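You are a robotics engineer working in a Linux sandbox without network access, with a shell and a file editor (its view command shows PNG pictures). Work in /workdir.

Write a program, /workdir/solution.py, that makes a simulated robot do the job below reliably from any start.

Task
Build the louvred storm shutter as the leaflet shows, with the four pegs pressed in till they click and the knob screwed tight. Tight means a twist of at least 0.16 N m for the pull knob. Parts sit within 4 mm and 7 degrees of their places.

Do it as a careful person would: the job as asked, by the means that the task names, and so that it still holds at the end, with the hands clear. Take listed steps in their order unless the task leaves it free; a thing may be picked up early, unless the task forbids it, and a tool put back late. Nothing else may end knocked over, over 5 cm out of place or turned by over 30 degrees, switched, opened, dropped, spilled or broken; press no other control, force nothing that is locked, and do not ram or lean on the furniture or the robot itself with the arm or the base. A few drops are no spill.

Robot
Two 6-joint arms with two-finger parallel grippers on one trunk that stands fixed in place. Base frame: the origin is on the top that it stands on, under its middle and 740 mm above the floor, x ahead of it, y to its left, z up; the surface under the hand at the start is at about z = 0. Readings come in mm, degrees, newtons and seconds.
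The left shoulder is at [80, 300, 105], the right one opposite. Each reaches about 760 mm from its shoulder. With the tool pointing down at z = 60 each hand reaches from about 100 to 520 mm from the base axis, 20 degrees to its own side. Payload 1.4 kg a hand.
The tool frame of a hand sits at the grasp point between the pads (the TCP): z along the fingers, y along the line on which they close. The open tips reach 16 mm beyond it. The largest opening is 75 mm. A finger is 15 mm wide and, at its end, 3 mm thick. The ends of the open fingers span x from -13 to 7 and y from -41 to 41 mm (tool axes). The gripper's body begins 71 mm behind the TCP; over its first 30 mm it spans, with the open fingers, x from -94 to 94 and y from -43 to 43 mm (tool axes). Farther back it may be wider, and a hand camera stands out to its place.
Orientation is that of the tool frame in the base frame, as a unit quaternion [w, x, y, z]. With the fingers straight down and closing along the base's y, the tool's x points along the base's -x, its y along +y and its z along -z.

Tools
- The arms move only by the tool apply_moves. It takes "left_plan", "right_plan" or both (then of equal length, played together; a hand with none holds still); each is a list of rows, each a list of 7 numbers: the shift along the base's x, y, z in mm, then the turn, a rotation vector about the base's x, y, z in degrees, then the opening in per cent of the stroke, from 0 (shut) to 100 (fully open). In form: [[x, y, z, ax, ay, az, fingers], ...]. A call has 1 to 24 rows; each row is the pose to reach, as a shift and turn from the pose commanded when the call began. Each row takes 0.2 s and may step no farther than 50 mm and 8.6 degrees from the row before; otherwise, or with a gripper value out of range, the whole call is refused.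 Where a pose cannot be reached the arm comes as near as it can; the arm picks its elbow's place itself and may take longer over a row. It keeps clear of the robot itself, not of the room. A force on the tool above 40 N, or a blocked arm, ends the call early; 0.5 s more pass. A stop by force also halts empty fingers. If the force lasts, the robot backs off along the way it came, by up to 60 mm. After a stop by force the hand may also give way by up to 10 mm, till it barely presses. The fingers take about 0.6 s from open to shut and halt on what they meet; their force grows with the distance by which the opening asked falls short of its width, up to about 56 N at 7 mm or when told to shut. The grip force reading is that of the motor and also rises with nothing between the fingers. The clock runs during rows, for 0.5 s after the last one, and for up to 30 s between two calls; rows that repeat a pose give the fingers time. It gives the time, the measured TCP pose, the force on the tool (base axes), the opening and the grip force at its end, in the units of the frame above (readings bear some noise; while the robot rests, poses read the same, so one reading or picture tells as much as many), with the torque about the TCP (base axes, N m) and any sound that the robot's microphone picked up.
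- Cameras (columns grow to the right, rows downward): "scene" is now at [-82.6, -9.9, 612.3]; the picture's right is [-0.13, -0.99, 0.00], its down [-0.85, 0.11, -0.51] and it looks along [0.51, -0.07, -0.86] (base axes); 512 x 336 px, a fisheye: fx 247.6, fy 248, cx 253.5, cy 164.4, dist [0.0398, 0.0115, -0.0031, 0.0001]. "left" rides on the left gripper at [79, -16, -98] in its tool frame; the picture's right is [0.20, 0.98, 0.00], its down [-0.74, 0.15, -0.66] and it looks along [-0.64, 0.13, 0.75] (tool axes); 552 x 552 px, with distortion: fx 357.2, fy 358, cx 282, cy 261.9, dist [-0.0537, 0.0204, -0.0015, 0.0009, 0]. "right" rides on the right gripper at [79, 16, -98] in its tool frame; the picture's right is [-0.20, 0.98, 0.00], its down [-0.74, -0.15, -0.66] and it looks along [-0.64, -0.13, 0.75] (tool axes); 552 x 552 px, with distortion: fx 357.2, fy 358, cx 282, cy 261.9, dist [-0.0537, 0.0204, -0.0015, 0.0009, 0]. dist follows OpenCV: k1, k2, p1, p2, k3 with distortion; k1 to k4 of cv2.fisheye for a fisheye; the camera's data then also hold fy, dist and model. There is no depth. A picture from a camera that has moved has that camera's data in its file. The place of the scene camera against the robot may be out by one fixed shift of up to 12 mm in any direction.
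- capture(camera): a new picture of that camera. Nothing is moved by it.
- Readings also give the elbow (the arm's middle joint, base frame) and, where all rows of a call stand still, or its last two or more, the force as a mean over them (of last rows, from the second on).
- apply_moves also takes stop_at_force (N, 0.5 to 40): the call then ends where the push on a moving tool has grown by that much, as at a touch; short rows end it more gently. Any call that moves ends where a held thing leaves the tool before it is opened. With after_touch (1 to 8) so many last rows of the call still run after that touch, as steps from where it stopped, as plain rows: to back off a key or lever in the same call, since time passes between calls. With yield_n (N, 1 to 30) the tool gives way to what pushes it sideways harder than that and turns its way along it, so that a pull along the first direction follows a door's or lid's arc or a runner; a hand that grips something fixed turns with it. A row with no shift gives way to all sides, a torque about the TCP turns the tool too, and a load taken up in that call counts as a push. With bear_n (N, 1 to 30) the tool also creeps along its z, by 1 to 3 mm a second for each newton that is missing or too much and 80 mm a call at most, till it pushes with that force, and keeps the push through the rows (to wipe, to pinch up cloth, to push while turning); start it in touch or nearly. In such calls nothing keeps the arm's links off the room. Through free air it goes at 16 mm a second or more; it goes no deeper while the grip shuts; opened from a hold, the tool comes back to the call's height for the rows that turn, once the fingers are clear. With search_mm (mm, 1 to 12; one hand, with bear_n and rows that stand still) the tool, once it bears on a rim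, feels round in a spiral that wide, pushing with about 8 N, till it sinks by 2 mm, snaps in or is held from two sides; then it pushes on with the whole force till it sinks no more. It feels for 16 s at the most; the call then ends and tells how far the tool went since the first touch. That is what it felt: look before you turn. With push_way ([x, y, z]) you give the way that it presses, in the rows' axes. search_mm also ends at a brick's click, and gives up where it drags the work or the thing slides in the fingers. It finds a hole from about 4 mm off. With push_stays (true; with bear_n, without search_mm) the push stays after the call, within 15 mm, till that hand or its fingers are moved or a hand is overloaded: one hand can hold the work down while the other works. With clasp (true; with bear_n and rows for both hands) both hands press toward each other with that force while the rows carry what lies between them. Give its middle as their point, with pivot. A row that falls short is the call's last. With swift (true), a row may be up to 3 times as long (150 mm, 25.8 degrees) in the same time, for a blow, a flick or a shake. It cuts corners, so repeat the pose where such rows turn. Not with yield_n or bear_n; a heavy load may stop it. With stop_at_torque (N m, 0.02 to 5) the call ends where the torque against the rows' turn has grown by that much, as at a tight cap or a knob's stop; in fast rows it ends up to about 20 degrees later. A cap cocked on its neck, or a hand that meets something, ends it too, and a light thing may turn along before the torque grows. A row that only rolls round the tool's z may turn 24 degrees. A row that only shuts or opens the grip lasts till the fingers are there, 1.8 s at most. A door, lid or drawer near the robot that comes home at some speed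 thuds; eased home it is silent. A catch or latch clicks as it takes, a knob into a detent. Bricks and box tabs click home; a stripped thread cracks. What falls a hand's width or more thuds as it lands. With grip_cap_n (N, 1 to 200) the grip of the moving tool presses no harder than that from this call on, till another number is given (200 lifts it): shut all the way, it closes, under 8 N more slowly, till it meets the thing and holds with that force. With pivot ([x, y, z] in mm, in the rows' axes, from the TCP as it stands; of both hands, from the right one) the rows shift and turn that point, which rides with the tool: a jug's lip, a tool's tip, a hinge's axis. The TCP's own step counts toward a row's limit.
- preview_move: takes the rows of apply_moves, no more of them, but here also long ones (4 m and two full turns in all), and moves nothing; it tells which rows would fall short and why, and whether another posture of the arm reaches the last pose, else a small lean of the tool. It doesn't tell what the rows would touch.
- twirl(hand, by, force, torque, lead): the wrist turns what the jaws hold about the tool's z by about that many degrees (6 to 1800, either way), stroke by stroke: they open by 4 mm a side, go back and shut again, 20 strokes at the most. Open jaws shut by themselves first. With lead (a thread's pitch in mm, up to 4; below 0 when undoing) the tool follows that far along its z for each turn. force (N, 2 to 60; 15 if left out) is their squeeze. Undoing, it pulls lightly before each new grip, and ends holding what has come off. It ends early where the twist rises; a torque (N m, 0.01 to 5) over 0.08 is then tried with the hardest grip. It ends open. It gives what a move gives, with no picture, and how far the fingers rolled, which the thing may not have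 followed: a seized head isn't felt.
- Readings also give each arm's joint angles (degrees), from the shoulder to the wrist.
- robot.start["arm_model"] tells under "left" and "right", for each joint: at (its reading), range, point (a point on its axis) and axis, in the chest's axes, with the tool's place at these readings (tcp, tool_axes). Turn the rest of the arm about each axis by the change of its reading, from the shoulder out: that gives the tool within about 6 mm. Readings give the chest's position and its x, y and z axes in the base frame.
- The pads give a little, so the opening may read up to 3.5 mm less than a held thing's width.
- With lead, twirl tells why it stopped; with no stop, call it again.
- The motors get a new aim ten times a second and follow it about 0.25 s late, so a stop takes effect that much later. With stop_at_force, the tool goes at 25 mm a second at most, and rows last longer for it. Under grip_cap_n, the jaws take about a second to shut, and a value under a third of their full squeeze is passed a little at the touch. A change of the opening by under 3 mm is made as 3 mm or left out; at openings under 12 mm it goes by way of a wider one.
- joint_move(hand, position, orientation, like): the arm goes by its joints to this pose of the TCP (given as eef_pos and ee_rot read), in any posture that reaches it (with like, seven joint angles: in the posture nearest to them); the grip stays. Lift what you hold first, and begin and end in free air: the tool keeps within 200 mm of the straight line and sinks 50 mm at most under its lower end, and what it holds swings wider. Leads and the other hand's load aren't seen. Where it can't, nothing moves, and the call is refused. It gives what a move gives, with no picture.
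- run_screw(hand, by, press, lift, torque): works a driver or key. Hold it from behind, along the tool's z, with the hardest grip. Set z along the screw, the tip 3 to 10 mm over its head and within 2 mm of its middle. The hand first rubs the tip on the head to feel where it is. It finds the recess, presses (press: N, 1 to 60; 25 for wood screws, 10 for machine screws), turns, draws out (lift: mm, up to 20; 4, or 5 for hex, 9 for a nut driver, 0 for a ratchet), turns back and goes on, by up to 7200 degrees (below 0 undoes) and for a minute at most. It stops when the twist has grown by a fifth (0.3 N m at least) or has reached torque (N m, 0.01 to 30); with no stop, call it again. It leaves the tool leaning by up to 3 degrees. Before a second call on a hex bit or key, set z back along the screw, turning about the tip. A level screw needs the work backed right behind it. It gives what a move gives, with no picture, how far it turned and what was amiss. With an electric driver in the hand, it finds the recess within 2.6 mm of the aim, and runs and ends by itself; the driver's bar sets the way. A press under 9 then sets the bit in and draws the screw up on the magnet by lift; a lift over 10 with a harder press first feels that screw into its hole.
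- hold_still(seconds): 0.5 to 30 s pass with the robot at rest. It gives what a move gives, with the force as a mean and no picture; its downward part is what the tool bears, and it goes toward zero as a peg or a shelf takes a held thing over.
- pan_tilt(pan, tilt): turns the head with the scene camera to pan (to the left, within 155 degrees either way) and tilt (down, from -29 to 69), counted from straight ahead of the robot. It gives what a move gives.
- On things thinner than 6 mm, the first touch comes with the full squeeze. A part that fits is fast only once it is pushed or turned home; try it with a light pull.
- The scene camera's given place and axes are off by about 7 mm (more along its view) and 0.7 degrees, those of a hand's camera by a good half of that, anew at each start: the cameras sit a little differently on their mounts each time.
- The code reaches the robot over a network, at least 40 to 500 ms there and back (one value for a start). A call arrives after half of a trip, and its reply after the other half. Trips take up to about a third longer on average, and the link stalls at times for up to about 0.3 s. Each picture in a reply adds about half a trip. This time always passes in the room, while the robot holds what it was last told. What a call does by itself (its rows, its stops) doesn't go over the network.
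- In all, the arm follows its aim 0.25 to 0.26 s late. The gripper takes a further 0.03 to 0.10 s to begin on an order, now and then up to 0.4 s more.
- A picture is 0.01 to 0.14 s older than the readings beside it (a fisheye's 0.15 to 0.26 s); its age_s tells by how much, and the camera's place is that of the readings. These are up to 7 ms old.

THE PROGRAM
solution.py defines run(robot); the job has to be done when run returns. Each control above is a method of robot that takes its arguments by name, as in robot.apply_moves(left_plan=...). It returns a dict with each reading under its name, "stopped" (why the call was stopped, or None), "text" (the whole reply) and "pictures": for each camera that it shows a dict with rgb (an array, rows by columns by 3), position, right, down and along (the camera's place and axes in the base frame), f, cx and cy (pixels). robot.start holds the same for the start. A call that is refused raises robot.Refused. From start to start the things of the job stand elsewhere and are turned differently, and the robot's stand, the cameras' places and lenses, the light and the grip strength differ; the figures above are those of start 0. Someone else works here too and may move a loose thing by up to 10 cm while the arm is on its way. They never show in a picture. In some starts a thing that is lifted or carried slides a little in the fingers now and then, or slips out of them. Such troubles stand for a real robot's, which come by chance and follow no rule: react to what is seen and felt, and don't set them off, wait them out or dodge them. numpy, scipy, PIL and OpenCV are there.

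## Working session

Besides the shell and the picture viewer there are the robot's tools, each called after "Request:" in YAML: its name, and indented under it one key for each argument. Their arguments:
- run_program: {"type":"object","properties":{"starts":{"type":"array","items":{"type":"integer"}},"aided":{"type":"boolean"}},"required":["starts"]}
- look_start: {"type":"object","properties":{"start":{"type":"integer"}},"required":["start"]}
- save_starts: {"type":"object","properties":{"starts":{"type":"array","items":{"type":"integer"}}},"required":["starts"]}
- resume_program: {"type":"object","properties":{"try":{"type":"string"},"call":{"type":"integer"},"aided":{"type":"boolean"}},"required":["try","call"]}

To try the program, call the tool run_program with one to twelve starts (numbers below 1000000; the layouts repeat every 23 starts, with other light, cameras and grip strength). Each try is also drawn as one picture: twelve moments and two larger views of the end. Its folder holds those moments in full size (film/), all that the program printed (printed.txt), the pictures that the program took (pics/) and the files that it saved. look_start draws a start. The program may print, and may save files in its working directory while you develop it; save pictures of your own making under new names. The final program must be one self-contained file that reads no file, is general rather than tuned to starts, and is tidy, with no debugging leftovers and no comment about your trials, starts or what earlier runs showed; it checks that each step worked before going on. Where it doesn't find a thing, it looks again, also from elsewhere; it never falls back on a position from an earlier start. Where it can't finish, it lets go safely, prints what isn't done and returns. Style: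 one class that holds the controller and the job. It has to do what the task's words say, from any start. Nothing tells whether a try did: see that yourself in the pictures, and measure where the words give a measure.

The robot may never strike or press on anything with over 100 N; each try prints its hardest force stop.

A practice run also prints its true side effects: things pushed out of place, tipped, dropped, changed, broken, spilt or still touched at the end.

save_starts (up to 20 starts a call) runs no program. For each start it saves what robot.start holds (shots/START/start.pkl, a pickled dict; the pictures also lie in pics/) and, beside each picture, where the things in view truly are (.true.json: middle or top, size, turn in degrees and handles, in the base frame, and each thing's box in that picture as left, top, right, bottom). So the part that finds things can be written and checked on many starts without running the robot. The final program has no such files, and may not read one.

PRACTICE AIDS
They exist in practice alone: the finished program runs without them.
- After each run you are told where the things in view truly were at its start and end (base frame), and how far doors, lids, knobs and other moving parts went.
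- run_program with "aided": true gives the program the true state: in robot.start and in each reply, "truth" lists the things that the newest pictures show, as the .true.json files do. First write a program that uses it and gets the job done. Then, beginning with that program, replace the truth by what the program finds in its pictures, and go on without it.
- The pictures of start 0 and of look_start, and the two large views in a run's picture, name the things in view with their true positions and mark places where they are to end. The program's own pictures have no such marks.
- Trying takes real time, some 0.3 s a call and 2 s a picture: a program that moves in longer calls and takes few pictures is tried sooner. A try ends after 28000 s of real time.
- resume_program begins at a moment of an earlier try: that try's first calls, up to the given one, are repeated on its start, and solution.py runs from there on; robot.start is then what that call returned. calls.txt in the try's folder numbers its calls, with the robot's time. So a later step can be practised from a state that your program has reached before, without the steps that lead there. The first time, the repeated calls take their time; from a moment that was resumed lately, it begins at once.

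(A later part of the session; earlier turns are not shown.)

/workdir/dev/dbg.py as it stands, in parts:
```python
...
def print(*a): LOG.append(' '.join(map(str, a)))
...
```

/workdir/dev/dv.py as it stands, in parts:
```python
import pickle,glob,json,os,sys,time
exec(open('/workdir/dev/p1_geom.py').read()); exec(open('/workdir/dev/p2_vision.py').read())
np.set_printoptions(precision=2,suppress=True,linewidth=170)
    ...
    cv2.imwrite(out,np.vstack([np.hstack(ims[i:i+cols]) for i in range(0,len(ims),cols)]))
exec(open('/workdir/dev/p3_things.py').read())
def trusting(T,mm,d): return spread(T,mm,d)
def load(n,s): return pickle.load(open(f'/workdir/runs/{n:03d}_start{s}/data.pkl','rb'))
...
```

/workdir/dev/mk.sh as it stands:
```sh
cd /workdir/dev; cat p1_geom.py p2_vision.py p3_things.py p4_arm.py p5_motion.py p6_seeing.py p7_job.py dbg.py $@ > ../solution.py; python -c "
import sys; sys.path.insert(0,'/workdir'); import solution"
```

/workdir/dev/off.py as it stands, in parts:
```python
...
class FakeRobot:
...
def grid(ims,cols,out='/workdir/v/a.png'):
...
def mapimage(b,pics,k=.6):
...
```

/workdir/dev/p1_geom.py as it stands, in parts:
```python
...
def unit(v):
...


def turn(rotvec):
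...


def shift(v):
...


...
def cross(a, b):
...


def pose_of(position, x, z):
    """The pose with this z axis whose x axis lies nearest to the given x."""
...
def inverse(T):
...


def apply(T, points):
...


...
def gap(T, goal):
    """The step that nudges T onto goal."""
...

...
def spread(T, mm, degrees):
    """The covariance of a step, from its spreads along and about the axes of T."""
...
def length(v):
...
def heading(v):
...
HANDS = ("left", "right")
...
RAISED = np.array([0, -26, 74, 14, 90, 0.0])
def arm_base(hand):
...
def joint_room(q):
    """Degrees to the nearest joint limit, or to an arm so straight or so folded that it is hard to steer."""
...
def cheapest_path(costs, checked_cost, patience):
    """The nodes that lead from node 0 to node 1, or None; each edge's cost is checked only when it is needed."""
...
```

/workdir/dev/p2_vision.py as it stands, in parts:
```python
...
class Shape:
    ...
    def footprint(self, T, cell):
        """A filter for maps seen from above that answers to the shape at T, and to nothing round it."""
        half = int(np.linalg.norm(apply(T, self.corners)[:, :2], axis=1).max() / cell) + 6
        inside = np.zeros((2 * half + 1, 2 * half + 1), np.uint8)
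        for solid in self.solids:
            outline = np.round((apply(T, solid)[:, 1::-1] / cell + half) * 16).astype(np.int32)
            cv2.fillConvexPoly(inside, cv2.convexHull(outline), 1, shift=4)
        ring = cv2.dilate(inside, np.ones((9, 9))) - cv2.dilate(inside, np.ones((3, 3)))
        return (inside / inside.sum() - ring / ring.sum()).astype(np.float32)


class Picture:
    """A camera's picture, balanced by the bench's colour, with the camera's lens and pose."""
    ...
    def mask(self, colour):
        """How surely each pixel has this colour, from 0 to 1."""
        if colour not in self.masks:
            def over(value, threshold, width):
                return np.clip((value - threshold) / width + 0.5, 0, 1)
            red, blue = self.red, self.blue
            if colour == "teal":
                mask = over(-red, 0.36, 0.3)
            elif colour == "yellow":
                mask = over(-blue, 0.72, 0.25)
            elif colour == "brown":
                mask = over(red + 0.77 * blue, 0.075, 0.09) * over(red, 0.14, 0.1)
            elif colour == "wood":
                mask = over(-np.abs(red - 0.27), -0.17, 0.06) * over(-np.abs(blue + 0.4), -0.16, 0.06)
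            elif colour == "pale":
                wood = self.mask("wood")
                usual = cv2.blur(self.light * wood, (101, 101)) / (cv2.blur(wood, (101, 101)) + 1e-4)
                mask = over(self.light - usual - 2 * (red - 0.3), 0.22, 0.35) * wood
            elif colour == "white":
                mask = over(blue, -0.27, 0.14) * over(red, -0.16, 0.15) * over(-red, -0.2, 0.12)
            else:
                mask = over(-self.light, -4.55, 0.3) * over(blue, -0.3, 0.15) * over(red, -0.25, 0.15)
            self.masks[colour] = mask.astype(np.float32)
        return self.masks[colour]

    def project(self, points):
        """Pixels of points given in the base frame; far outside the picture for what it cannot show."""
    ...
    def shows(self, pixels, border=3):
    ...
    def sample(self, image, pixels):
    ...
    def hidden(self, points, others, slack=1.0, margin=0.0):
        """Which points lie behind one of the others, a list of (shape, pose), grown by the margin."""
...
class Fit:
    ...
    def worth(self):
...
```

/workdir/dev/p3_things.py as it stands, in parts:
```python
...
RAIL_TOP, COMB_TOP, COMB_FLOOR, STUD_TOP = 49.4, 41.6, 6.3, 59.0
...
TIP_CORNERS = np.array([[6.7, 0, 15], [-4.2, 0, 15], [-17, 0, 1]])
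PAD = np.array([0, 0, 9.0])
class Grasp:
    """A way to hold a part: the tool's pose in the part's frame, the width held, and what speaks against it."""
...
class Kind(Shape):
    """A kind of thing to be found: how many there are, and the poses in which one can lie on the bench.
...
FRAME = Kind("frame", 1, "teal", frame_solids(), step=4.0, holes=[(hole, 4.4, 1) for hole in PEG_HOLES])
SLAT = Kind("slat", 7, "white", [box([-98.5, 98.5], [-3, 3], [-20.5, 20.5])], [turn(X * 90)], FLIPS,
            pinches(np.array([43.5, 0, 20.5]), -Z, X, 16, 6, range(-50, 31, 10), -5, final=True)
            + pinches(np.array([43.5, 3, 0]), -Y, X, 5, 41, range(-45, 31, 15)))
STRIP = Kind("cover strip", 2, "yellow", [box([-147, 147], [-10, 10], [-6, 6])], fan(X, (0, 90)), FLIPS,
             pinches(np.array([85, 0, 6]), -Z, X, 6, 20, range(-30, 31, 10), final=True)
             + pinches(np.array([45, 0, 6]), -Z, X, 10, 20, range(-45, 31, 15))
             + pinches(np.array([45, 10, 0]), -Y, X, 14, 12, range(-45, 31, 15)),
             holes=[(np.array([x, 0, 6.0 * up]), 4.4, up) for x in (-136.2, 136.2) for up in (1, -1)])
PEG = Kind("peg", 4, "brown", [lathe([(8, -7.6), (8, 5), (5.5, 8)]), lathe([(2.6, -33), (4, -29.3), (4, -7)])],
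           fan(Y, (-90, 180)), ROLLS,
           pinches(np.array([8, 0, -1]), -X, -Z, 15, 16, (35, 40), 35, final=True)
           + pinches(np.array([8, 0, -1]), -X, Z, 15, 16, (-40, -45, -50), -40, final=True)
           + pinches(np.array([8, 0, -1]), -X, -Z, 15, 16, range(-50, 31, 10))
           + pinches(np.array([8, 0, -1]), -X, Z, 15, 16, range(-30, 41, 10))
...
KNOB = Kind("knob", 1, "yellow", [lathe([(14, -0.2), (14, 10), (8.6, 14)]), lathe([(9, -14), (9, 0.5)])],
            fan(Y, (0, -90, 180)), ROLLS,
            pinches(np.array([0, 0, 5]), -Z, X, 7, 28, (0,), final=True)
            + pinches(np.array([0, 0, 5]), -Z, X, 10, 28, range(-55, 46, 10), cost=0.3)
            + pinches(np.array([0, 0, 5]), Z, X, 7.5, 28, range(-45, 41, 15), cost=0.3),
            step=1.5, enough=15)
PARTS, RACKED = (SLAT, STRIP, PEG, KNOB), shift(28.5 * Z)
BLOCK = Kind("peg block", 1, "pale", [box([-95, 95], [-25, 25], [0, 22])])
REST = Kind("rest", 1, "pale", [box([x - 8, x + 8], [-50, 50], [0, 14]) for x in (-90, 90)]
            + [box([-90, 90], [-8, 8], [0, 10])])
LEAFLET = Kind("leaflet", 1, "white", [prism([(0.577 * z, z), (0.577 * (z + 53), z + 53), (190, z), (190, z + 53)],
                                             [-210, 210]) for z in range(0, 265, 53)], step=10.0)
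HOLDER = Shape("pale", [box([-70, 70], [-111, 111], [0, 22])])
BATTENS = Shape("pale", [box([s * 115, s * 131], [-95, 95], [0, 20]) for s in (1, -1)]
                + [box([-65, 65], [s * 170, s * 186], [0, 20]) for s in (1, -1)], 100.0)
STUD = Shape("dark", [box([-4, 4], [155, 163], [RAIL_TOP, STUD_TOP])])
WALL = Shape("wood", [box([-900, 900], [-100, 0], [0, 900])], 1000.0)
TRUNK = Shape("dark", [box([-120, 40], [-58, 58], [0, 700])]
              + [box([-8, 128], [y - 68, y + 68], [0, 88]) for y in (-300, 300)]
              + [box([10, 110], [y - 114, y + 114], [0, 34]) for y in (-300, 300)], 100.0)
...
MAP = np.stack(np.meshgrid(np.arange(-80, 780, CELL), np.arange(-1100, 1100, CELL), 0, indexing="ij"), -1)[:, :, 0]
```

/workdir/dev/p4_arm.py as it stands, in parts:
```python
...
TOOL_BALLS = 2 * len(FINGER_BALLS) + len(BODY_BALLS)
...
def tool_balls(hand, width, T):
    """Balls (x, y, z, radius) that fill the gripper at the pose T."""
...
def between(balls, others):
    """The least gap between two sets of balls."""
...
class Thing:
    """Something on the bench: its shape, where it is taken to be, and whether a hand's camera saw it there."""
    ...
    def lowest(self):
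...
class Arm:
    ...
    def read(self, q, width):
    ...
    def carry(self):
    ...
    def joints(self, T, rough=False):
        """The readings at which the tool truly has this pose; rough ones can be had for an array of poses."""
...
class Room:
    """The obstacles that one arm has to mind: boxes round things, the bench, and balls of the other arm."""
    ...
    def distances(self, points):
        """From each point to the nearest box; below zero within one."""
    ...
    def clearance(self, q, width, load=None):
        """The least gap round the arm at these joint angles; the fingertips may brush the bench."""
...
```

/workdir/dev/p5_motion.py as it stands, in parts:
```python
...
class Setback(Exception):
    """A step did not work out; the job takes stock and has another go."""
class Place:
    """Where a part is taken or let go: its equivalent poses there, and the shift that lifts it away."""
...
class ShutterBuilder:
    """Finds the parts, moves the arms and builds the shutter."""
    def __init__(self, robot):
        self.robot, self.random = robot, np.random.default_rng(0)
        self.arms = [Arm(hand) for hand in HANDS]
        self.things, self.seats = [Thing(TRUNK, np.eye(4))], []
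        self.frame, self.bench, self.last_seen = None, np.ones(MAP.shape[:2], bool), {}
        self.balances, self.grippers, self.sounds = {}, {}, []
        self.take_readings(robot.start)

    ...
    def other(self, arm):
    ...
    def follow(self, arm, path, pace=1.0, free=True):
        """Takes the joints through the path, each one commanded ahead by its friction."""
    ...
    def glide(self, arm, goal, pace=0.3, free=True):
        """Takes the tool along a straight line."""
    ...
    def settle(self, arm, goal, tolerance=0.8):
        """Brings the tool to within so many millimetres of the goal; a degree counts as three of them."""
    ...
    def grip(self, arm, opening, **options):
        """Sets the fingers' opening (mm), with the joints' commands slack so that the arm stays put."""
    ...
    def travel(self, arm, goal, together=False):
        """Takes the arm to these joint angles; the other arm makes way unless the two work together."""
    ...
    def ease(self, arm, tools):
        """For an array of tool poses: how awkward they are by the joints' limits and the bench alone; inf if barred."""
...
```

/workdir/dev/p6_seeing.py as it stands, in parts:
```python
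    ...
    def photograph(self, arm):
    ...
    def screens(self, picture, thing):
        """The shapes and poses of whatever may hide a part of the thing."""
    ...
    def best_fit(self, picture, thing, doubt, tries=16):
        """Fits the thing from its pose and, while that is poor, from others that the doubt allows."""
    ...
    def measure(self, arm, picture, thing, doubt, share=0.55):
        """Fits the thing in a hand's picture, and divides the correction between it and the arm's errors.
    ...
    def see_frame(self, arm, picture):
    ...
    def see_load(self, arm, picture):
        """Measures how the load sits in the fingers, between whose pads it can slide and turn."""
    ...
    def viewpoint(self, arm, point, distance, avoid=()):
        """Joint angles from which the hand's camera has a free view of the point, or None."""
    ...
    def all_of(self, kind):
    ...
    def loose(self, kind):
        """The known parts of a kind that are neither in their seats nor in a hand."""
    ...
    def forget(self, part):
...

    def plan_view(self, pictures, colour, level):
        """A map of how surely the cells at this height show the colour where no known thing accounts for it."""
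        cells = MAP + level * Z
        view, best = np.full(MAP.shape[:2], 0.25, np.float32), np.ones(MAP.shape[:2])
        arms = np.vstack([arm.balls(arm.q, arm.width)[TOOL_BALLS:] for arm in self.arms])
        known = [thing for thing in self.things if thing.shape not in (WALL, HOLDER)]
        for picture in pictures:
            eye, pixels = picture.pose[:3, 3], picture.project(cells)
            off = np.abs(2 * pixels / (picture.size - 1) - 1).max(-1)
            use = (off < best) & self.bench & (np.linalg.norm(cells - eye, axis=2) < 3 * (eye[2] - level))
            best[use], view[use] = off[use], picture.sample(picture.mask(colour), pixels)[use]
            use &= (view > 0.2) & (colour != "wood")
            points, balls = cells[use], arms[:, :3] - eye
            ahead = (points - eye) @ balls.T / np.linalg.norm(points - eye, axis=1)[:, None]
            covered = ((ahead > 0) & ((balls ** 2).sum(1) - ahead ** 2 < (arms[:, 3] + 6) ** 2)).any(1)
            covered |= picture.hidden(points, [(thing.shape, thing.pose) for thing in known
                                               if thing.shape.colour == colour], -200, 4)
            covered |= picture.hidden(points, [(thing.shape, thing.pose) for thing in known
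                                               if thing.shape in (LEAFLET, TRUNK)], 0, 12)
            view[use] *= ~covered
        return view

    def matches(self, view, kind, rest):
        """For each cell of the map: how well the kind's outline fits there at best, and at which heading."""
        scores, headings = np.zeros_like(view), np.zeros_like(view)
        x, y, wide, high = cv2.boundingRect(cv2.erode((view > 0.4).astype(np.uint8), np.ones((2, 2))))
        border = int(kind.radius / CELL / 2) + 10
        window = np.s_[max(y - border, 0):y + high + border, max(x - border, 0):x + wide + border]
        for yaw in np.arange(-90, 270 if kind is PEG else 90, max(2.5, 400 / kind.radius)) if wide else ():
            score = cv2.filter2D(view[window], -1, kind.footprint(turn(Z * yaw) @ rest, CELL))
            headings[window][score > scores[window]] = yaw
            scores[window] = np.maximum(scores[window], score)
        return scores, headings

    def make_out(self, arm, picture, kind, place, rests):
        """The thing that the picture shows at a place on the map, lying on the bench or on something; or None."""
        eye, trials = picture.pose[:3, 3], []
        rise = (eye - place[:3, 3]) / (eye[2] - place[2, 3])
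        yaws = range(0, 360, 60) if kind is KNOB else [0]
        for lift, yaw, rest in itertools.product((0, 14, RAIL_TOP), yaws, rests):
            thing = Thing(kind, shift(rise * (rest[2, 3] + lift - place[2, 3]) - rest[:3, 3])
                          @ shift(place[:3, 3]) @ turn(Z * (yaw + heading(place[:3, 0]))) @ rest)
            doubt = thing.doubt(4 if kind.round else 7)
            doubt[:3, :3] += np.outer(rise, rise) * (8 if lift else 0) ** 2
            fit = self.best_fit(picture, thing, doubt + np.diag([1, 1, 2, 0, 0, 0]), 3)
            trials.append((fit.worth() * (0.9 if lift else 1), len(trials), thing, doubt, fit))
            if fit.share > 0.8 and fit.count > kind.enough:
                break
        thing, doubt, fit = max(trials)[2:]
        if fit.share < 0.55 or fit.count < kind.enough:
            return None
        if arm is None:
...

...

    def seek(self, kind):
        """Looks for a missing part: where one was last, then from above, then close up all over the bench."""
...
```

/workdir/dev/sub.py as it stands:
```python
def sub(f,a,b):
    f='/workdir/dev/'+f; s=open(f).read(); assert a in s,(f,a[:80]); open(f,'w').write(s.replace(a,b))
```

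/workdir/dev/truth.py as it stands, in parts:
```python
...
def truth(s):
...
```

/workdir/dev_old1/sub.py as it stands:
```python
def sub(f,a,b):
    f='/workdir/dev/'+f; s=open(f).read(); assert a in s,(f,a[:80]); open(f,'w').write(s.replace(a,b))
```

View /workdir/v/a.png

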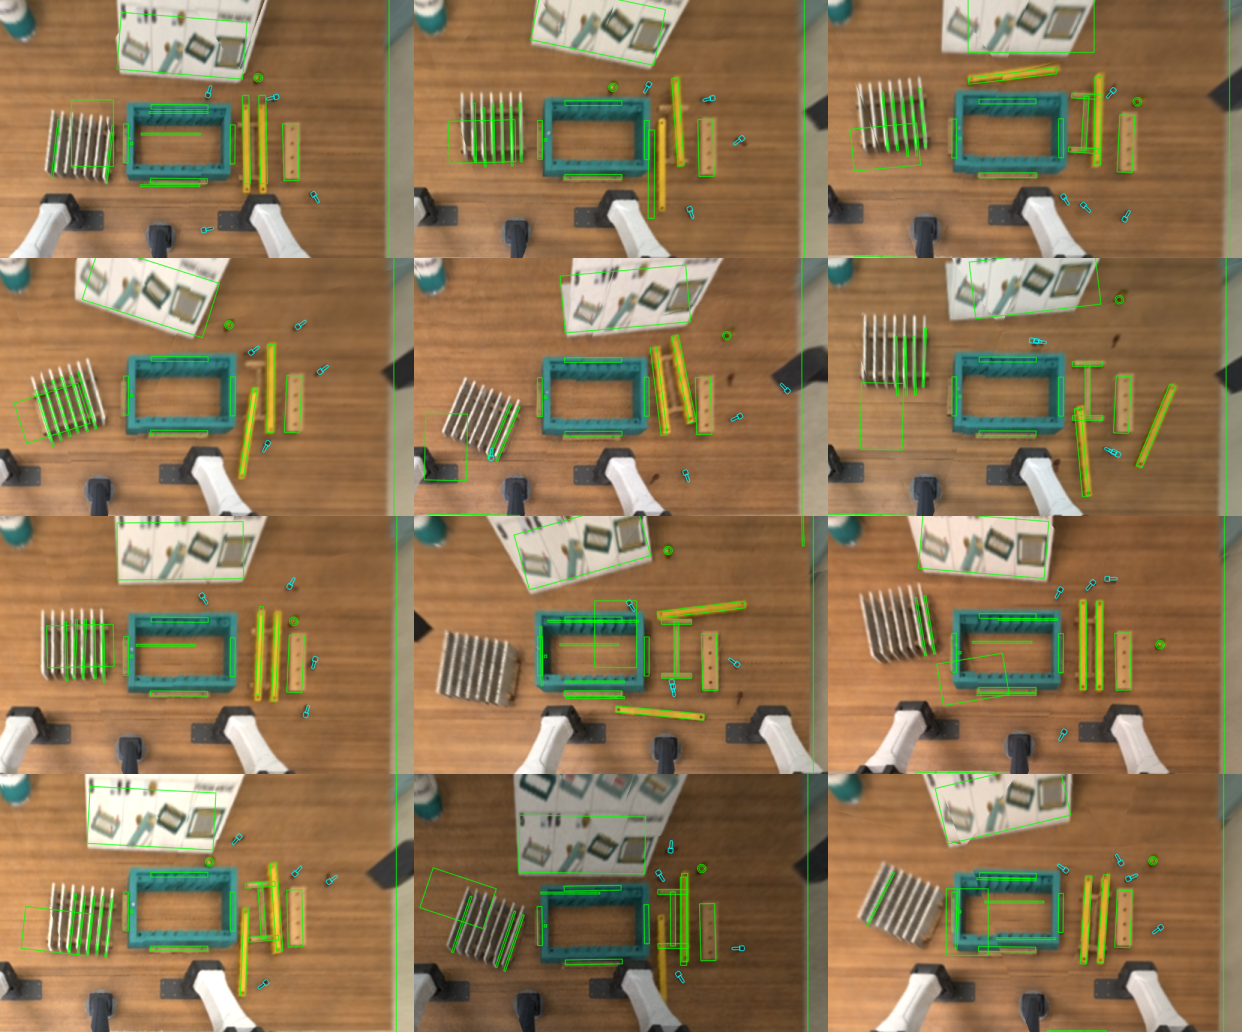

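```bash
cd /workdir/dev; python - <<'E'
from sub import sub
s=open('p6_seeing.py').read()
i=s.index('    def plan_view('); j=s.index('    def matches(')
s=s[:i]+'''    def plan_view(self, picture, colour, level):
        """A map of how surely the cells at this height show the colour where no known thing accounts for it."""
        cells, eye = MAP + level * Z, picture.pose[:3, 3]
        pixels = picture.project(cells)
        shown = picture.shows(pixels, 1) & self.bench & (np.linalg.norm(cells - eye, axis=2) < 3 * (eye[2] - level))
        view = np.where(shown, picture.sample(picture.mask(colour), pixels), np.float32(0.15))
        marked = (view > 0.2) & (colour != "wood")
        balls = np.vstack([arm.balls(arm.q, arm.width)[0 if picture.fisheye else TOOL_BALLS:] for arm in self.arms])
        points, centres = cells[marked], balls[:, :3] - eye
        ahead = (points - eye) @ centres.T / np.linalg.norm(points - eye, axis=1)[:, None]
        covered = ((ahead > 0) & ((centres ** 2).sum(1) - ahead ** 2 < (balls[:, 3] + 8) ** 2)).any(1)
        for thing in self.things:
            if thing.shape in (LEAFLET, TRUNK):
                covered |= picture.hidden(points, [(thing.shape, thing.pose)], 0, 12)
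            elif thing.shape.colour == colour:
                covered |= picture.hidden(points, [(thing.shape, thing.pose)], -200, 4)
        view[marked] *= ~covered
        return view

'''+s[j:]
i=s.index('    def make_out('); j=s.index('    def seek(')
s=s[:i]+'''    def make_out(self, arm, picture, kind, place):
        """The part that a hand's picture shows at a place on the map, on the bench or on something; or None."""
        eye, spot, trials = picture.pose[:3, 3], place[:3, 3], []
        rise = (eye - spot) / (eye[2] - spot[2])
        for lift, yaw, rest in itertools.product((0, 14, RAIL_TOP), range(0, 360, 60 if kind is KNOB else 360), kind.rests):
            pose = turn(Z * (yaw + heading(place[:3, 0]))) @ rest
            pose[:3, 3] = spot + rise * (rest[2, 3] + lift - spot[2])
            thing = Thing(kind, pose)
            doubt = thing.doubt(4 if kind.round else 7)
            doubt[:3, :3] += np.outer(rise, rise) * (8 if lift else 1) ** 2
            fit = self.best_fit(picture, thing, doubt, 3)
            trials.append((fit.worth() * (0.9 if lift else 1), len(trials), thing, doubt, fit))
            if fit.share > 0.8 and fit.count > kind.enough:
                break
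        thing, doubt, fit = max(trials)[2:]
        return thing if fit.share > 0.55 and self.measure(arm, picture, thing, doubt) else None

    def spot(self, picture, kind, arm=None):
        """Adds the missing things of a kind that a picture shows: roughly, or closely in one from the arm."""
        if len(self.all_of(kind)) == kind.count:
            return
        rest = kind.rests[0]
        corners = apply(rest, kind.corners)
        level = rest[2, 3] if kind.round else corners[:, 2].max()
        scores, headings = self.matches(self.plan_view(picture, kind.colour, level), kind, rest)
        for _ in range(kind.count + 3):
            cell = np.unravel_index(scores.argmax(), scores.shape)
            if scores[cell] < 0.22 or len(self.all_of(kind)) == kind.count:
                return
            place = shift(MAP[cell]) @ turn(Z * headings[cell])
            thing = self.make_out(arm, picture, kind, shift(level * Z) @ place) if arm else Thing(kind, place @ rest)
            local, margin = apply(inverse(place), MAP)[..., :2], 8 if arm else 20
            if thing is None:
                scores[np.linalg.norm(local, axis=2) < 4 + kind.radius / 6] = 0
            else:
                thing.score = scores[cell]
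                scores[((local > corners.min(0)[:2] - margin) & (local < corners.max(0)[:2] + margin)).all(2)] = 0
                self.things.append(thing)

    def overview(self):
        """A picture of the whole bench from the scene camera, with the arms raised out of its way."""
        for arm in self.arms:
            if self.frame is None:
                self.follow(arm, [arm.q - [0, 20 * (arm.q[1] > 0), 0, 0, 0, 0], RAISED])
            else:
                self.travel(arm, RAISED)
        self.robot.pan_tilt(pan=next(self.pans), tilt=56)
        self.robot.hold_still(seconds=0.5)
        data = self.robot.capture(camera="scene")["pictures"]["scene"]
        return Picture(data, pose_of(data["position"], data["right"], data["along"]))

    def find_room(self, picture):
        """Finds the bench's ends, with the wall at the right one, and the leaflet that stands at its back."""
        self.things, self.bench = self.things[:1], np.ones_like(self.bench)
        wood = self.plan_view(picture, "wood", 0)[(MAP[:, 0, 0] > 150) & (MAP[:, 0, 0] < 600)].mean(0)
        ends = MAP[0, np.convolve(wood > 0.5, np.ones(9), "same") > 4, 1]
        if len(ends) < 2:
            raise Setback("the bench is not to be seen")
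        self.bench = (MAP[..., 1] > ends[0] + 10) & (MAP[..., 1] < ends[-1] - 10)
        self.things.append(Thing(WALL, shift(ends[0] * Y)))
        white = (self.plan_view(picture, "white", 0) > 0.5) & (MAP[..., 0] > 380)
        white = cv2.morphologyEx(white.astype(np.uint8), cv2.MORPH_OPEN, np.ones((5, 5)))
        hulls = [cv2.convexHull(each) for each in cv2.findContours(white, cv2.RETR_EXTERNAL, cv2.CHAIN_APPROX_NONE)[0]]
        if hulls:
            columns, rows = cv2.approxPolyDP(max(hulls, key=cv2.contourArea), 5, True)[:, 0].T
            corners = MAP[rows, columns]
            a, b = max(zip(corners, np.roll(corners, -1, 0)), key=lambda edge: edge[1][1] - edge[0][1])
            if length(b - a) > 250:
                self.things.append(Thing(LEAFLET, pose_of((a + b) / 2, a - b, Z)))

    def find_frame(self, picture):
        """Places the frame on the bench, and gives by how much the camera has it too high."""
        self.spot(picture, FRAME)
        for frame in self.all_of(FRAME):
            rise = unit(picture.pose[:3, 3] - frame.pose[:3, 3])
            doubt = spread(frame.pose, 6, [0.5, 0.5, 3])
            doubt[:3, :3] += np.outer(rise, rise) * 15 ** 2
            fit = self.best_fit(picture, frame, doubt)
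            if fit.share > 0.4:
                self.frame, frame.pose = frame, pose_of(fit.pose[:3, 3] * [1, 1, 0], fit.pose[:3, 0], Z)
                self.things += [Thing(BATTENS, frame.pose), Thing(STUD, frame.pose)]
                return fit.pose[2, 3]
        raise Setback("the frame is not to be seen")

    def survey(self):
        """Finds the room, the frame and whatever else the scene camera shows."""
        picture = self.overview()
        if self.frame is None:
            self.find_room(picture)
            self.scene_error = self.find_frame(picture)
        picture.pose[2, 3] -= self.scene_error
        for kind in (STRIP, PEG, KNOB, BLOCK, REST) + (() if self.slots else (RACK,)):
            self.spot(picture, kind)

    def unpack(self, rack):
        """Takes note of the single slats in the rack and of their holder."""
        self.things.remove(rack)
        self.slots = [rack.pose @ slot for slot in RACK_SLOTS]
        self.things += [Thing(HOLDER, rack.pose)] + [Thing(SLAT, slot) for slot in self.slots]

    def look_at(self, point, distance, target=None):
        """Looks at a point with a free hand's camera, and brings the things round it up to date."""
        arms = sorted((arm for arm in self.arms if not arm.load), key=lambda arm: length(point - arm_base(arm.hand)))
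        for arm in arms:
            goal = self.viewpoint(arm, point, distance, arm.views[-2:])
            if goal is not None:
                break
        else:
            return
        self.travel(arm, goal)
        arm.views.append(goal)
        picture = self.photograph(arm)
        self.see_frame(arm, picture)
        for thing in [thing for kind in (RACK, *PARTS, BLOCK) for thing in self.loose(kind)]:
            middle = thing.pose[None, :3, 3]
            plain = (picture.shows(picture.project(middle), 60)[0] and length(middle - point) < 200
                     and not picture.hidden(middle + 5 * Z, self.screens(picture, thing), 12, 3)[0])
            if thing is target or plain and (thing.shape.round or thing.shape is BLOCK):
                vague = thing.shape in (STRIP, PEG, KNOB) and not thing.sure
                if not vague and self.measure(arm, picture, thing, thing.doubt(3 if thing.sure else 8)):
                    if thing.shape is RACK:
                        self.unpack(thing)
                elif thing.shape is not BLOCK:
                    self.forget(thing)
        for kind in PARTS if self.slots else PARTS[1:]:
            self.spot(picture, kind, arm)
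        for slat in [Thing(SLAT, slot) for slot in self.slots]:
            if (len(self.all_of(SLAT)) < SLAT.count and all(length(gap(slat.pose, each.pose)[:3]) > 15 for each in self.all_of(SLAT))
                    and self.measure(arm, picture, slat, slat.doubt(3))):
                self.things.append(slat)

'''+s[j:]
open('p6_seeing.py','w').write(s)
sub('p5_motion.py','''        self.balances, self.grippers, self.sounds = {}, {}, []
''','''        self.balances, self.grippers, self.slots = {}, {}, []
        self.pans, self.scene_error = itertools.cycle((0, -20, 15)), 0.0
''')
sub('p3_things.py','''PARTS, RACKED = (SLAT, STRIP, PEG, KNOB), shift(28.5 * Z)
''','''PARTS = SLAT, STRIP, PEG, KNOB
RACK_SLOTS = [shift([0, 31 * n, 28.5]) for n in range(-3, 4)]
RACK = Kind("rack of slats", 1, "white", [apply(slot, SLAT.corners) for slot in RACK_SLOTS], step=4.0)
RACK.rests = [np.eye(4)]
''')
sub('p6_seeing.py','''self.plan_view(picture, kind.colour, level), kind, rest)''','''self.plan_view(picture, "bright" if kind is RACK else kind.colour, level), kind, rest)''')
sub('p2_vision.py','''            elif colour == "white":''','''            elif colour == "bright":
                mask = self.mask("white") * over(self.light - cv2.blur(self.light, (9, 9)), 0.1, 0.25)
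            elif colour == "white":''')
E
cat > t14.py <<'E'
from off import *
from truth import truth
FY={0:-60,1:-360,11:-310,2:-260,3:-260,4:-260,5:-260,6:-260,14:-260,18:-260,21:-260,15:-210,7:-160,13:-160,17:-160,22:-60,20:40,12:40,8:140,10:240,16:90}
ims=[]
for f in sorted(glob.glob('/workdir/runs/*/survey.pkl'),key=lambda f:int(f.split('start')[1].split('/')[0])%23):
    s=int(f.split('start')[1].split('/')[0])
    if len(sys.argv)>1 and str(s%23) not in sys.argv[1:]: continue
    out,qs=pickle.load(open(f,'rb')); b=ShutterBuilder(FakeRobot(qs[0]))
    d=min((d for d,_ in out),key=lambda d:abs(d['along'][1])); pic=Picture(d,pose_of(d['position'],d['right'],d['along']))
    b.overview=lambda:pic; t0=time.time(); b.survey()
    F=b.frame.pose[:2,3]; off=F-[min((263,313),key=lambda x:abs(x-F[0])),FY.get(s%23,F[1])]
    tr=[t for _,x in out for t in x]+truth(s); line=f'{s%23:2d} {time.time()-t0:.0f}s dz{b.scene_error:.0f} wall{b.all_of(WALL)[0].pose[1,3]-b.frame.pose[1,3]:.0f} F{off.round()} L{len(b.all_of(LEAFLET))}'
    for k,n in ((RACK,'slat holder'),(STRIP,'cover strip'),(PEG,'shutter peg'),(KNOB,'pull knob'),(BLOCK,'peg block'),(REST,'bead rest')):
        C=np.array([t['centre'] for t in tr if t['name']==n]+[[999,999,0]]); o=[]
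        for t in b.all_of(k):
            c=apply(t.pose,[0,0,-12.5*(k is PEG)]); e=np.linalg.norm(C[:,:2]-c[:2]+off,axis=1).min(); o.append((f"{e:.0f}" if e<1000 else '')+f"/{t.score*100:.0f}")
        line+=f' {k.name[-4:]}:'+','.join(o)
    print(line,flush=True); ims.append(mapimage(b,[pic]))
    pickle.dump([(getattr(t.shape,'name',None) or {TRUNK:'trunk',WALL:'wall',HOLDER:'holder',BATTENS:'battens',STUD:'stud'}[t.shape],t.pose) for t in b.things]+[('bench',b.bench)],open(f'/workdir/dev/lay{s%23}.pkl','wb'))
grid(ims[:12],3)
E
python t14.py 2>&1 | tail -30
```

```text
 0 9s dz-13 wall-710 F[-14.   4.] L1 lats:3/85 trip:27/50,16/46 peg:6/74,5/70,5/69,2/62 knob:4/70 lock:/87 rest:
 2 10s dz-10 wall-703 F[ 1. -9.] L1 lats:2/85 trip:2/45,1/45 peg:3/69,6/60,4/49,6/46 knob:1/68 lock:/84 rest:
 3 8s dz7 wall-743 F[ 7. -1.] L1 lats:2/89 trip:9/50,27/42 peg:4/79,3/60,9/47,522/22 knob:5/64 lock:/83 rest:5/34
 4 7s dz-7 wall-712 F[-2. -2.] L1 lats:/88 trip:19/50,23/44 peg:5/57,15/51,17/44,632/30 knob:6/68 lock:3/83 rest:
 5 8s dz-17 wall-704 F[ 5. -0.] L1 lats:6/83 trip:2/47,26/43 peg:3/74,7/62,7/49,14/45 knob:13/63 lock:/85 rest:
 6 8s dz-0 wall-728 F[ 3. -6.] L1 lats:3/83 trip:16/50,10/49 peg:5/73,5/59,5/36,497/26 knob:19/64 lock:/84 rest:3/57
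 7 9s dz-5 wall-717 F[-3.  1.] L1 lats:3/88 trip:17/48,17/46 peg:4/57,3/54,8/50,7/33 knob:4/61 lock:/86 rest:
10 7s dz-1 wall-727 F[-0. -3.] L1 lats:841/78 trip:5/84,10/47 peg:0/79,2/76,1/67,6/40 knob:11/63 lock:1/85 rest:/59
12 7s dz-6 wall-718 F[ 9. -2.] L1 lats:1/87 trip:7/51,11/47 peg:4/68,2/67,1/58,2/40 knob:4/67 lock:/85 rest:
14 7s dz2 wall-735 F[3. 1.] L1 lats:5/87 trip:7/49,28/43 peg:8/65,6/64,14/62,11/58 knob:7/69 lock:/82 rest:6/36
15 8s dz-3 wall-723 F[ 5. 13.] L1 lats:3/86 trip:19/44,74/25 peg:2/71,4/49,2/48,2/47 knob:241/53 lock:/82 rest:/36
16 7s dz-6 wall-713 F[ 4. 13.] L1 lats:869/83 trip:2/66,3/54 peg:8/66,7/63,1/60,11/57 knob:7/71 lock:7/85 rest:
17 7s dz-1 wall-726 F[  1. -10.] L1 lats:4/86 trip:21/49,16/46 peg:5/77,4/61,15/56 knob:8/62 lock:/85 rest:/23
20 7s dz-13 wall-707 F[-11.   5.] L1 lats:1/84 trip:18/62,42/45 peg:2/69,2/67,2/52 knob:2/76 lock:2/85 rest:
22 10s dz3 wall-730 F[-8.  4.] L1 lats:7/90 trip:24/59,12/46 peg:2/56,3/53,4/51,17/32 knob:10/69 lock:1/86 rest:5/29
```

View /workdir/v/a.png

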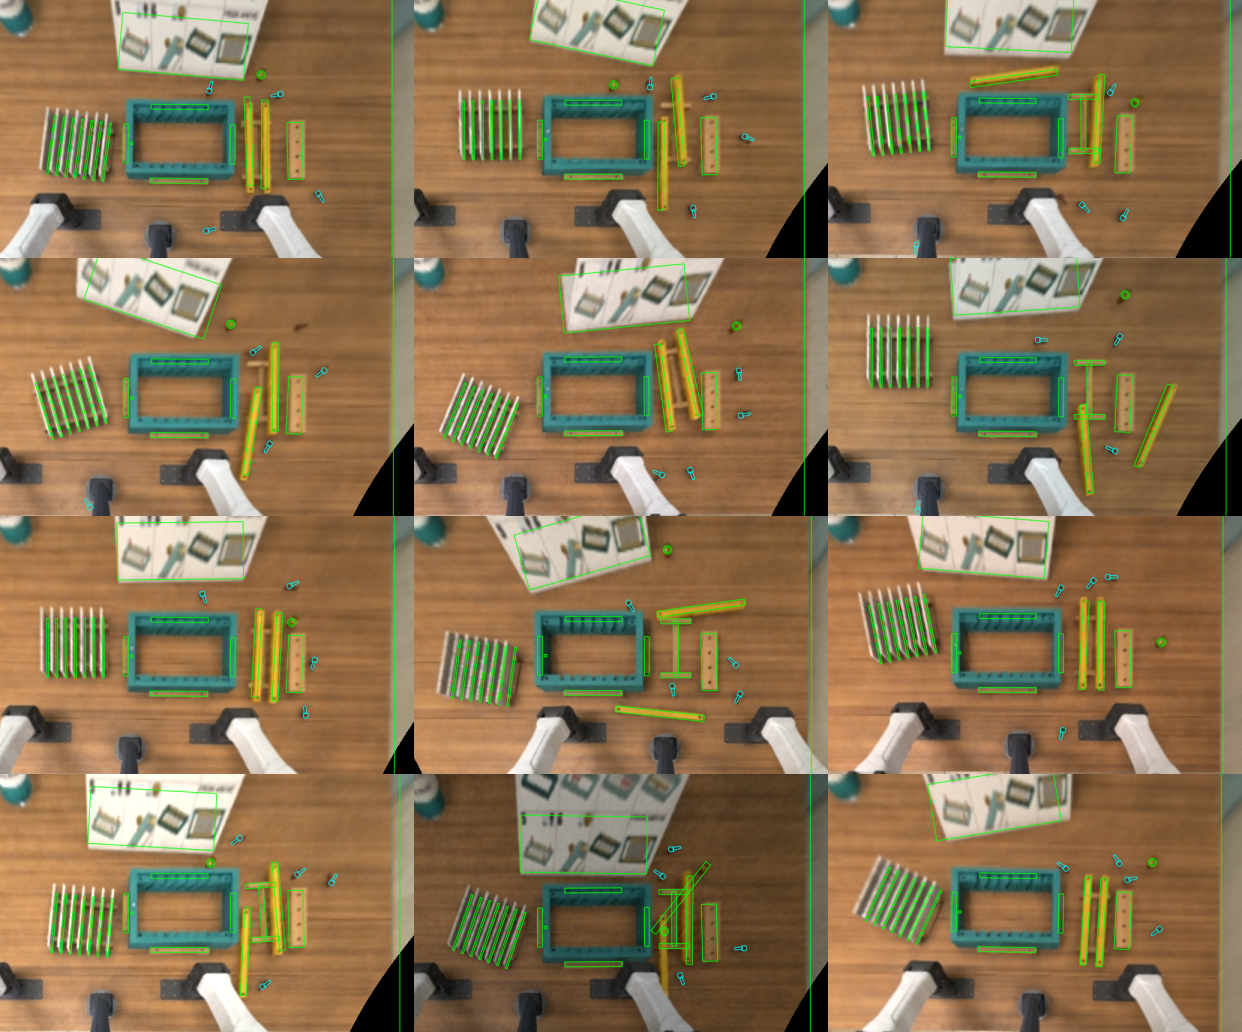

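```bash
cd /workdir/dev; python - <<'E'
from sub import sub
sub('p2_vision.py','''.max() / cell) + 6''','''.max() / cell) + 8''')
sub('p2_vision.py','''cv2.dilate(inside, np.ones((9, 9))) - cv2.dilate(inside, np.ones((3, 3)))''','''cv2.dilate(inside, np.ones((13, 13))) - cv2.dilate(inside, np.ones((7, 7)))''')
sub('p6_seeing.py','(balls[:, 3] + 8) ** 2','(balls[:, 3] + 3) ** 2')
sub('p6_seeing.py','''thing.pose)], 0, 12)''','''thing.pose)], 0, 12 if thing.shape is LEAFLET else 25)''')
sub('p6_seeing.py','''level = rest[2, 3] if kind.round else corners[:, 2].max()''','''level = rest[2, 3] if kind in PARTS else corners[:, 2].max()''')
sub('p6_seeing.py','scores[cell] < 0.22','scores[cell] < 0.27')
E
cat > p7_job.py <<'E'

    # ------------------------------------------------------------ planning how a part gets to its seat

    def tools_at(self, place, grasp):
        """The tool poses for a grasp at a place; a round part is only ever held with level jaws."""
        tools = place.poses @ grasp.pose
        return tools[np.abs(tools[:, 2, 1]) < 0.13] if place.kind.round else tools

    def best_tool(self, arm, room, place, grasp):
        """The easiest tool pose for a grasp at a place: (effort, pose)."""
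        tools, best = self.tools_at(place, grasp), (math.inf, None)
        awkward = self.ease(arm, tools)
        for n in np.argsort(awkward):
            if awkward[n] >= best[0]:
                break
            T = tools[n]
            if isinstance(place, Seat):
                effort = self.effort(arm, room, T, [place.away], grasp.width + 6)
            else:
                effort = self.effort(arm, room, T, [place.away, -55 * T[:3, 2]], grasp.opening)
            best = min(best, (effort, T), key=lambda option: option[0])
        return best

    def free_places(self, part, count):
        """Places picked at random where the part can lie on the bench, well apart from everything."""
        kind, places = part.shape, []
        room = Room(None, [thing for thing in self.things if thing is not part])
        outline = kind.points[::1 + len(kind.points) // 40]
        for _ in range(15 * count):
            row, column = self.random.integers([50, 0], [330, MAP.shape[1]])
            rest = kind.rests[0] if kind.round else kind.rests[self.random.integers(len(kind.rests))]
            pose = shift(MAP[row, column] + 1.0 * Z) @ turn(Z * self.random.uniform(0, 360)) @ rest
            reach = min(length(pose[:3, 3] - arm_base(hand)) for hand in HANDS)
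            if (reach < 480 and self.bench[row, np.clip(column + np.array([-90, 90]), 0, MAP.shape[1] - 1)].all()
                    and room.distances(apply(pose, outline)).min() > 35):
                places.append(Place(kind, pose))
                if len(places) == count:
                    break
        return places

    def meeting(self, kind, giver, given, taker, taken):
        """How one hand can offer its part to the other: (effort, the giver's tool pose, the taker's grasp)."""
        random, options = np.random.default_rng(1), []
        offers = np.tile(np.eye(4), (3000, 1, 1))
        offers[:, :3, :3] = Rotation.random(3000, random).as_matrix()
        offers[:, :3, 3] = random.uniform([200, -130, 140], [400, 130, 220], (3000, 3))
        slack = np.minimum(*(joint_room(giver.joints(offers @ shift(-back * Z), rough=True)) for back in (0, 50)))
        offers, slack = offers[slack > 10], slack[slack > 10]
        fingers = tool_balls(giver.hand, given.opening, given.pose)
        for pose in kind.turns @ taken.pose:
            if between(fingers, tool_balls(taker.hand, taken.opening + 6, pose)) > 22:
                tools = offers @ inverse(given.pose) @ pose
                both = np.minimum.reduce([slack] + [joint_room(taker.joints(tools @ shift(-back * Z), rough=True))
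                                                    for back in (0, 60)])
                options += [(20 / both[n], offers[n], tools[n], pose) for n in np.flatnonzero(both > 10)]
        rooms = [self.room(arm, self.loose(kind), alone=True) for arm in (giver, taker)]
        for effort, offer, tool, pose in sorted(options, key=lambda option: option[0])[:40]:
            giving, taking = giver.joints(offer, rough=True), taker.joints(tool, rough=True)
            if (rooms[0].clearance(giving, given.width, (kind, inverse(given.pose))) > 35
                    and rooms[1].clearance(taking, taken.opening) > 35
                    and between(giver.balls(giving, given.opening), taker.balls(taking, taken.opening + 6)) > 20):
                return effort, offer, Grasp(pose, taken.width, taken.cost, taken.final)
        return math.inf, None, None

    def plan(self, part, seat, relays):
        """The cheapest chain of holds (arm, grasp) and places from where the part is to its seat: (cost, chain)."""
        kind = part.shape
        holder = next((arm for arm in self.arms if arm.load is part), None)
        places = [Place(kind, part.pose), seat, *self.free_places(part, relays)]
        holds = [(holder, Grasp(inverse(holder.hold), holder.grasp.width, 0, holder.grasp.final))] if holder else []
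        holds += itertools.product(self.arms, kind.grasps)
        nodes, rooms = places + holds, {arm: self.room(arm, [part], alone=True) for arm in self.arms}
        poses, spots = np.array([place.poses for place in places]), np.array([place.pose[:3, 3] for place in places])
        detours = (cdist(spots, spots[:2]).sum(1) - length(spots[1] - spots[0])) / 500
        costs = np.full((len(nodes), len(nodes)), np.inf)
        for n, (arm, grasp) in enumerate(holds, len(places)):
            tools = poses @ grasp.pose
            usable = (tools[..., 2, 2] < 0) & ((np.abs(tools[..., 2, 1]) < 0.13) | (not kind.round))
            awkward = np.full(usable.shape, np.inf)
            awkward[usable] = self.ease(arm, tools[usable])
            costs[:len(places), n] = awkward.min(1) + grasp.cost
            costs[n, :len(places)] = awkward.min(1) + detours + 3
            costs[n, 1] = awkward[1].min() if grasp.final else np.inf
            for m, (taker, taken) in enumerate(holds, len(places)):
                if taker is not arm and not kind.round:
                    costs[n, m] = 5 + taken.cost + 6 * (kind is STRIP and taken.final)
        if holder:
            costs[0], costs[:, len(places)] = np.inf, np.inf
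            costs[0, len(places)] = 0.01

        def checked_cost(a, b):
            if min(a, b) >= len(places):
                return costs[a, b] + self.meeting(kind, *nodes[a], *nodes[b])[0]
            if a == 0 and holder:
                return costs[a, b]
            place, (arm, grasp) = nodes[min(a, b)], nodes[max(a, b)]
            effort = self.best_tool(arm, rooms[arm], place, grasp)[0]
            return effort + (grasp.cost if a < b else 0 if place is seat else detours[b] + 3)

        path = cheapest_path(costs, checked_cost, 500)
        if path is None:
            return math.inf, []
        return sum(costs[edge] for edge in zip(path, path[1:])), [nodes[n] for n in path]

    def best_plan(self, parts, seat):
        """The part that gets to the seat most easily, and its chain; places on the bench are tried if need be."""
        options = []
        for relays in (0, 120, 400):
            options += [(*self.plan(part, seat, relays), part) for part in parts]
            cost, chain, part = min(options, key=lambda option: option[0])
            if cost < (math.inf if relays else 12 if seat.kind is SLAT else 7):
                return part, chain
        raise Setback(f"no hand can bring a {seat.kind.name} to its seat")

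    # ------------------------------------------------------------ taking, passing on and putting down

    def close_on(self, arm, part, grasp):
        """Shuts the fingers on the part, which comes to lie square between the pads."""
        self.grip(arm, 0)
        if not grasp.width - 4.5 < arm.width < grasp.width + 2:
            self.grip(arm, grasp.opening)
            part.sure = False
            raise Setback(f"the {arm.hand} hand closed to {arm.width:.1f} mm on a part of {grasp.width:.0f} mm")
        hold = inverse(arm.pose()) @ part.pose
        hold = max(hold @ part.shape.turns, key=lambda T: np.trace(T[:3, :3] @ grasp.pose[:3, :3]))
        across = hold[:3, :3] @ grasp.pose[:3, 1]
        hold = shift(PAD) @ turn(np.degrees(cross(across, Y))) @ shift(-PAD) @ hold
        hold[1, 3] = inverse(grasp.pose)[1, 3]
        arm.load, arm.hold, arm.grasp = part, hold, grasp
        arm.carry()

    def let_go(self, arm, opening):
        arm.load = None
        self.grip(arm, opening)

    def reach_for(self, arm, part, grasp, standoffs, together=False):
        """Brings the open fingers round the part, looking at it from each standoff; grasp is in its frame."""
        for standoff, mm in zip(standoffs, (3, 1)):
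            goal = part.pose @ grasp @ shift(-standoff * Z)
            if standoff == standoffs[0]:
                self.travel(arm, arm.joints(goal), together)
            else:
                self.glide(arm, goal, 0.6)
            before = part.pose
            if not self.measure(arm, self.photograph(arm), part, part.doubt(mm)):
                part.sure = False
                raise Setback(f"the {part.shape.name} is not where it was")
            if part.shape.round and abs(before[2, 2]) < 0.9:
                part.pose = pose_of(part.pose[:3, 3], Z, part.pose[:3, 2]) @ turn(
                    Z * heading((inverse(Place(part.shape, before).pose) @ before)[:3, 0]))
        self.glide(arm, part.pose @ grasp)
        self.settle(arm, part.pose @ grasp, 1.0)

    def pick(self, arm, part, grasp):
        place = Place(part.shape, part.pose)
        T = self.best_tool(arm, self.room(arm, [part], alone=True), place, grasp)[1]
        part.pose, arm.opening = place.pose, grasp.opening
        self.reach_for(arm, part, inverse(place.pose) @ T, (60, 25))
        self.close_on(arm, part, grasp)
        self.glide(arm, shift(place.away) @ arm.pose(), free=False)
        self.see_load(arm, self.photograph(arm))

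    def put_down(self, arm, place):
        part, grasp = arm.load, Grasp(inverse(arm.hold), arm.grasp.width)
        T = self.best_tool(arm, self.room(arm, alone=True), place, grasp)[1]
        goal = T @ arm.hold
        self.travel(arm, arm.joints(shift(40 * Z) @ T))
        self.see_load(arm, self.photograph(arm))
        T = goal @ inverse(arm.hold)
        T[2, 3] -= min(apply(T, TIP_CORNERS)[:, 2].min(), 0) + 1
        self.glide(arm, T, 0.25, free=False)
        self.let_go(arm, grasp.opening)
        part.pose, part.sure = shift(-Z * part.lowest()) @ part.pose, False
        self.glide(arm, arm.pose() @ shift(-55 * Z), 0.5)
        self.measure(arm, self.photograph(arm), part, part.doubt(3), 0.7)

    def hand_over(self, giver, taken):
        taker, part = self.other(giver), giver.load
        given = Grasp(inverse(giver.hold), giver.grasp.width)
        _, offer, taken = self.meeting(part.shape, giver, given, taker, taken)
        self.travel(giver, giver.joints(offer))
        self.grip(giver, 0)
        self.see_load(giver, self.photograph(giver))
        taker.opening = taken.opening + 6
        self.reach_for(taker, part, taken.pose, (60, 25), together=True)
        self.close_on(taker, part, taken)
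        self.let_go(giver, given.opening + 2)
        self.glide(giver, giver.pose() @ shift(-50 * Z), 0.6)
        self.see_load(taker, self.photograph(taker))

    def candidates(self, kind):
        """Loose parts of a kind that a hand's camera has seen closely; it looks for one if there is none."""
        for _ in range(kind.count + 4):
            if kind is SLAT and not self.slots:
                racks = self.all_of(RACK)
                self.look_at(racks[0].pose[:3, 3] + 40 * Z, 280, racks[0]) if racks else self.survey()
                continue
            parts = sorted(self.loose(kind), key=lambda part: part.pose[1, 3])[:1 if kind is SLAT else None]
            unsure = [part for part in parts if not part.sure]
            if not parts:
                self.seek(kind)
            elif unsure:
                self.look_at(unsure[0].pose[:3, 3], 200 if kind.round else 290, unsure[0])
                if unsure[0] in self.things and not unsure[0].sure:
                    self.forget(unsure[0])
            else:
                return parts
        raise Setback(f"no {kind.name} is to be made out")

    def fetch(self, seat):
        """Gets a part for the seat into a hand that can put it there: (arm, the part's pose on letting go)."""
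        for _ in range(8):
            holder = next((arm for arm in self.arms if arm.load), None)
            part, chain = self.best_plan([holder.load] if holder else self.candidates(seat.kind), seat)
            if not holder:
                self.pick(chain[1][0], part, chain[1][1])
            elif chain[2] is seat:
                return holder, self.best_tool(holder, self.room(holder, alone=True), seat, chain[1][1])[1] @ holder.hold
            elif isinstance(chain[2], Place):
                self.put_down(holder, chain[2])
            else:
                self.hand_over(holder, chain[2][1])
        raise Setback(f"the {seat.kind.name} does not come to hand as it should")
E
touch p7_new; python t14.py 3 4 6 15 17 20 2>&1 | tail -30
```

```text
 3 10s dz7 wall-743 F[ 7. -1.] L1 lats:4/92 trip:8/78,25/50 peg:5/81,3/62,9/48 knob:6/82 lock:/89 rest:5/35
 4 10s dz-7 wall-712 F[-2. -2.] L1 lats:/90 trip:18/79,29/52 peg:5/58,5/54,17/45,633/33 knob:5/83 lock:3/89 rest:769/30
 6 10s dz-0 wall-728 F[ 3. -6.] L1 lats:1/88 trip:4/81,7/71 peg:5/76,5/64,5/38,498/30 knob:15/76 lock:/87 rest:3/59
15 10s dz-3 wall-723 F[ 5. 13.] L1 lats:5/87 trip:23/51,50/28 peg:2/73,3/52,2/50,3/49 knob:4/86 lock:/86 rest:/36
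17 10s dz-1 wall-727 F[ 1. -9.] L1 lats:4/88 trip:55/77,24/65 peg:5/79,5/64,2/61 knob:4/80 lock:/88 rest:
20 8s dz-13 wall-707 F[-11.   5.] L1 lats:5/78 trip:22/87,66/67 peg:2/72,2/69,2/55 knob:2/86 lock:2/85 rest:
```

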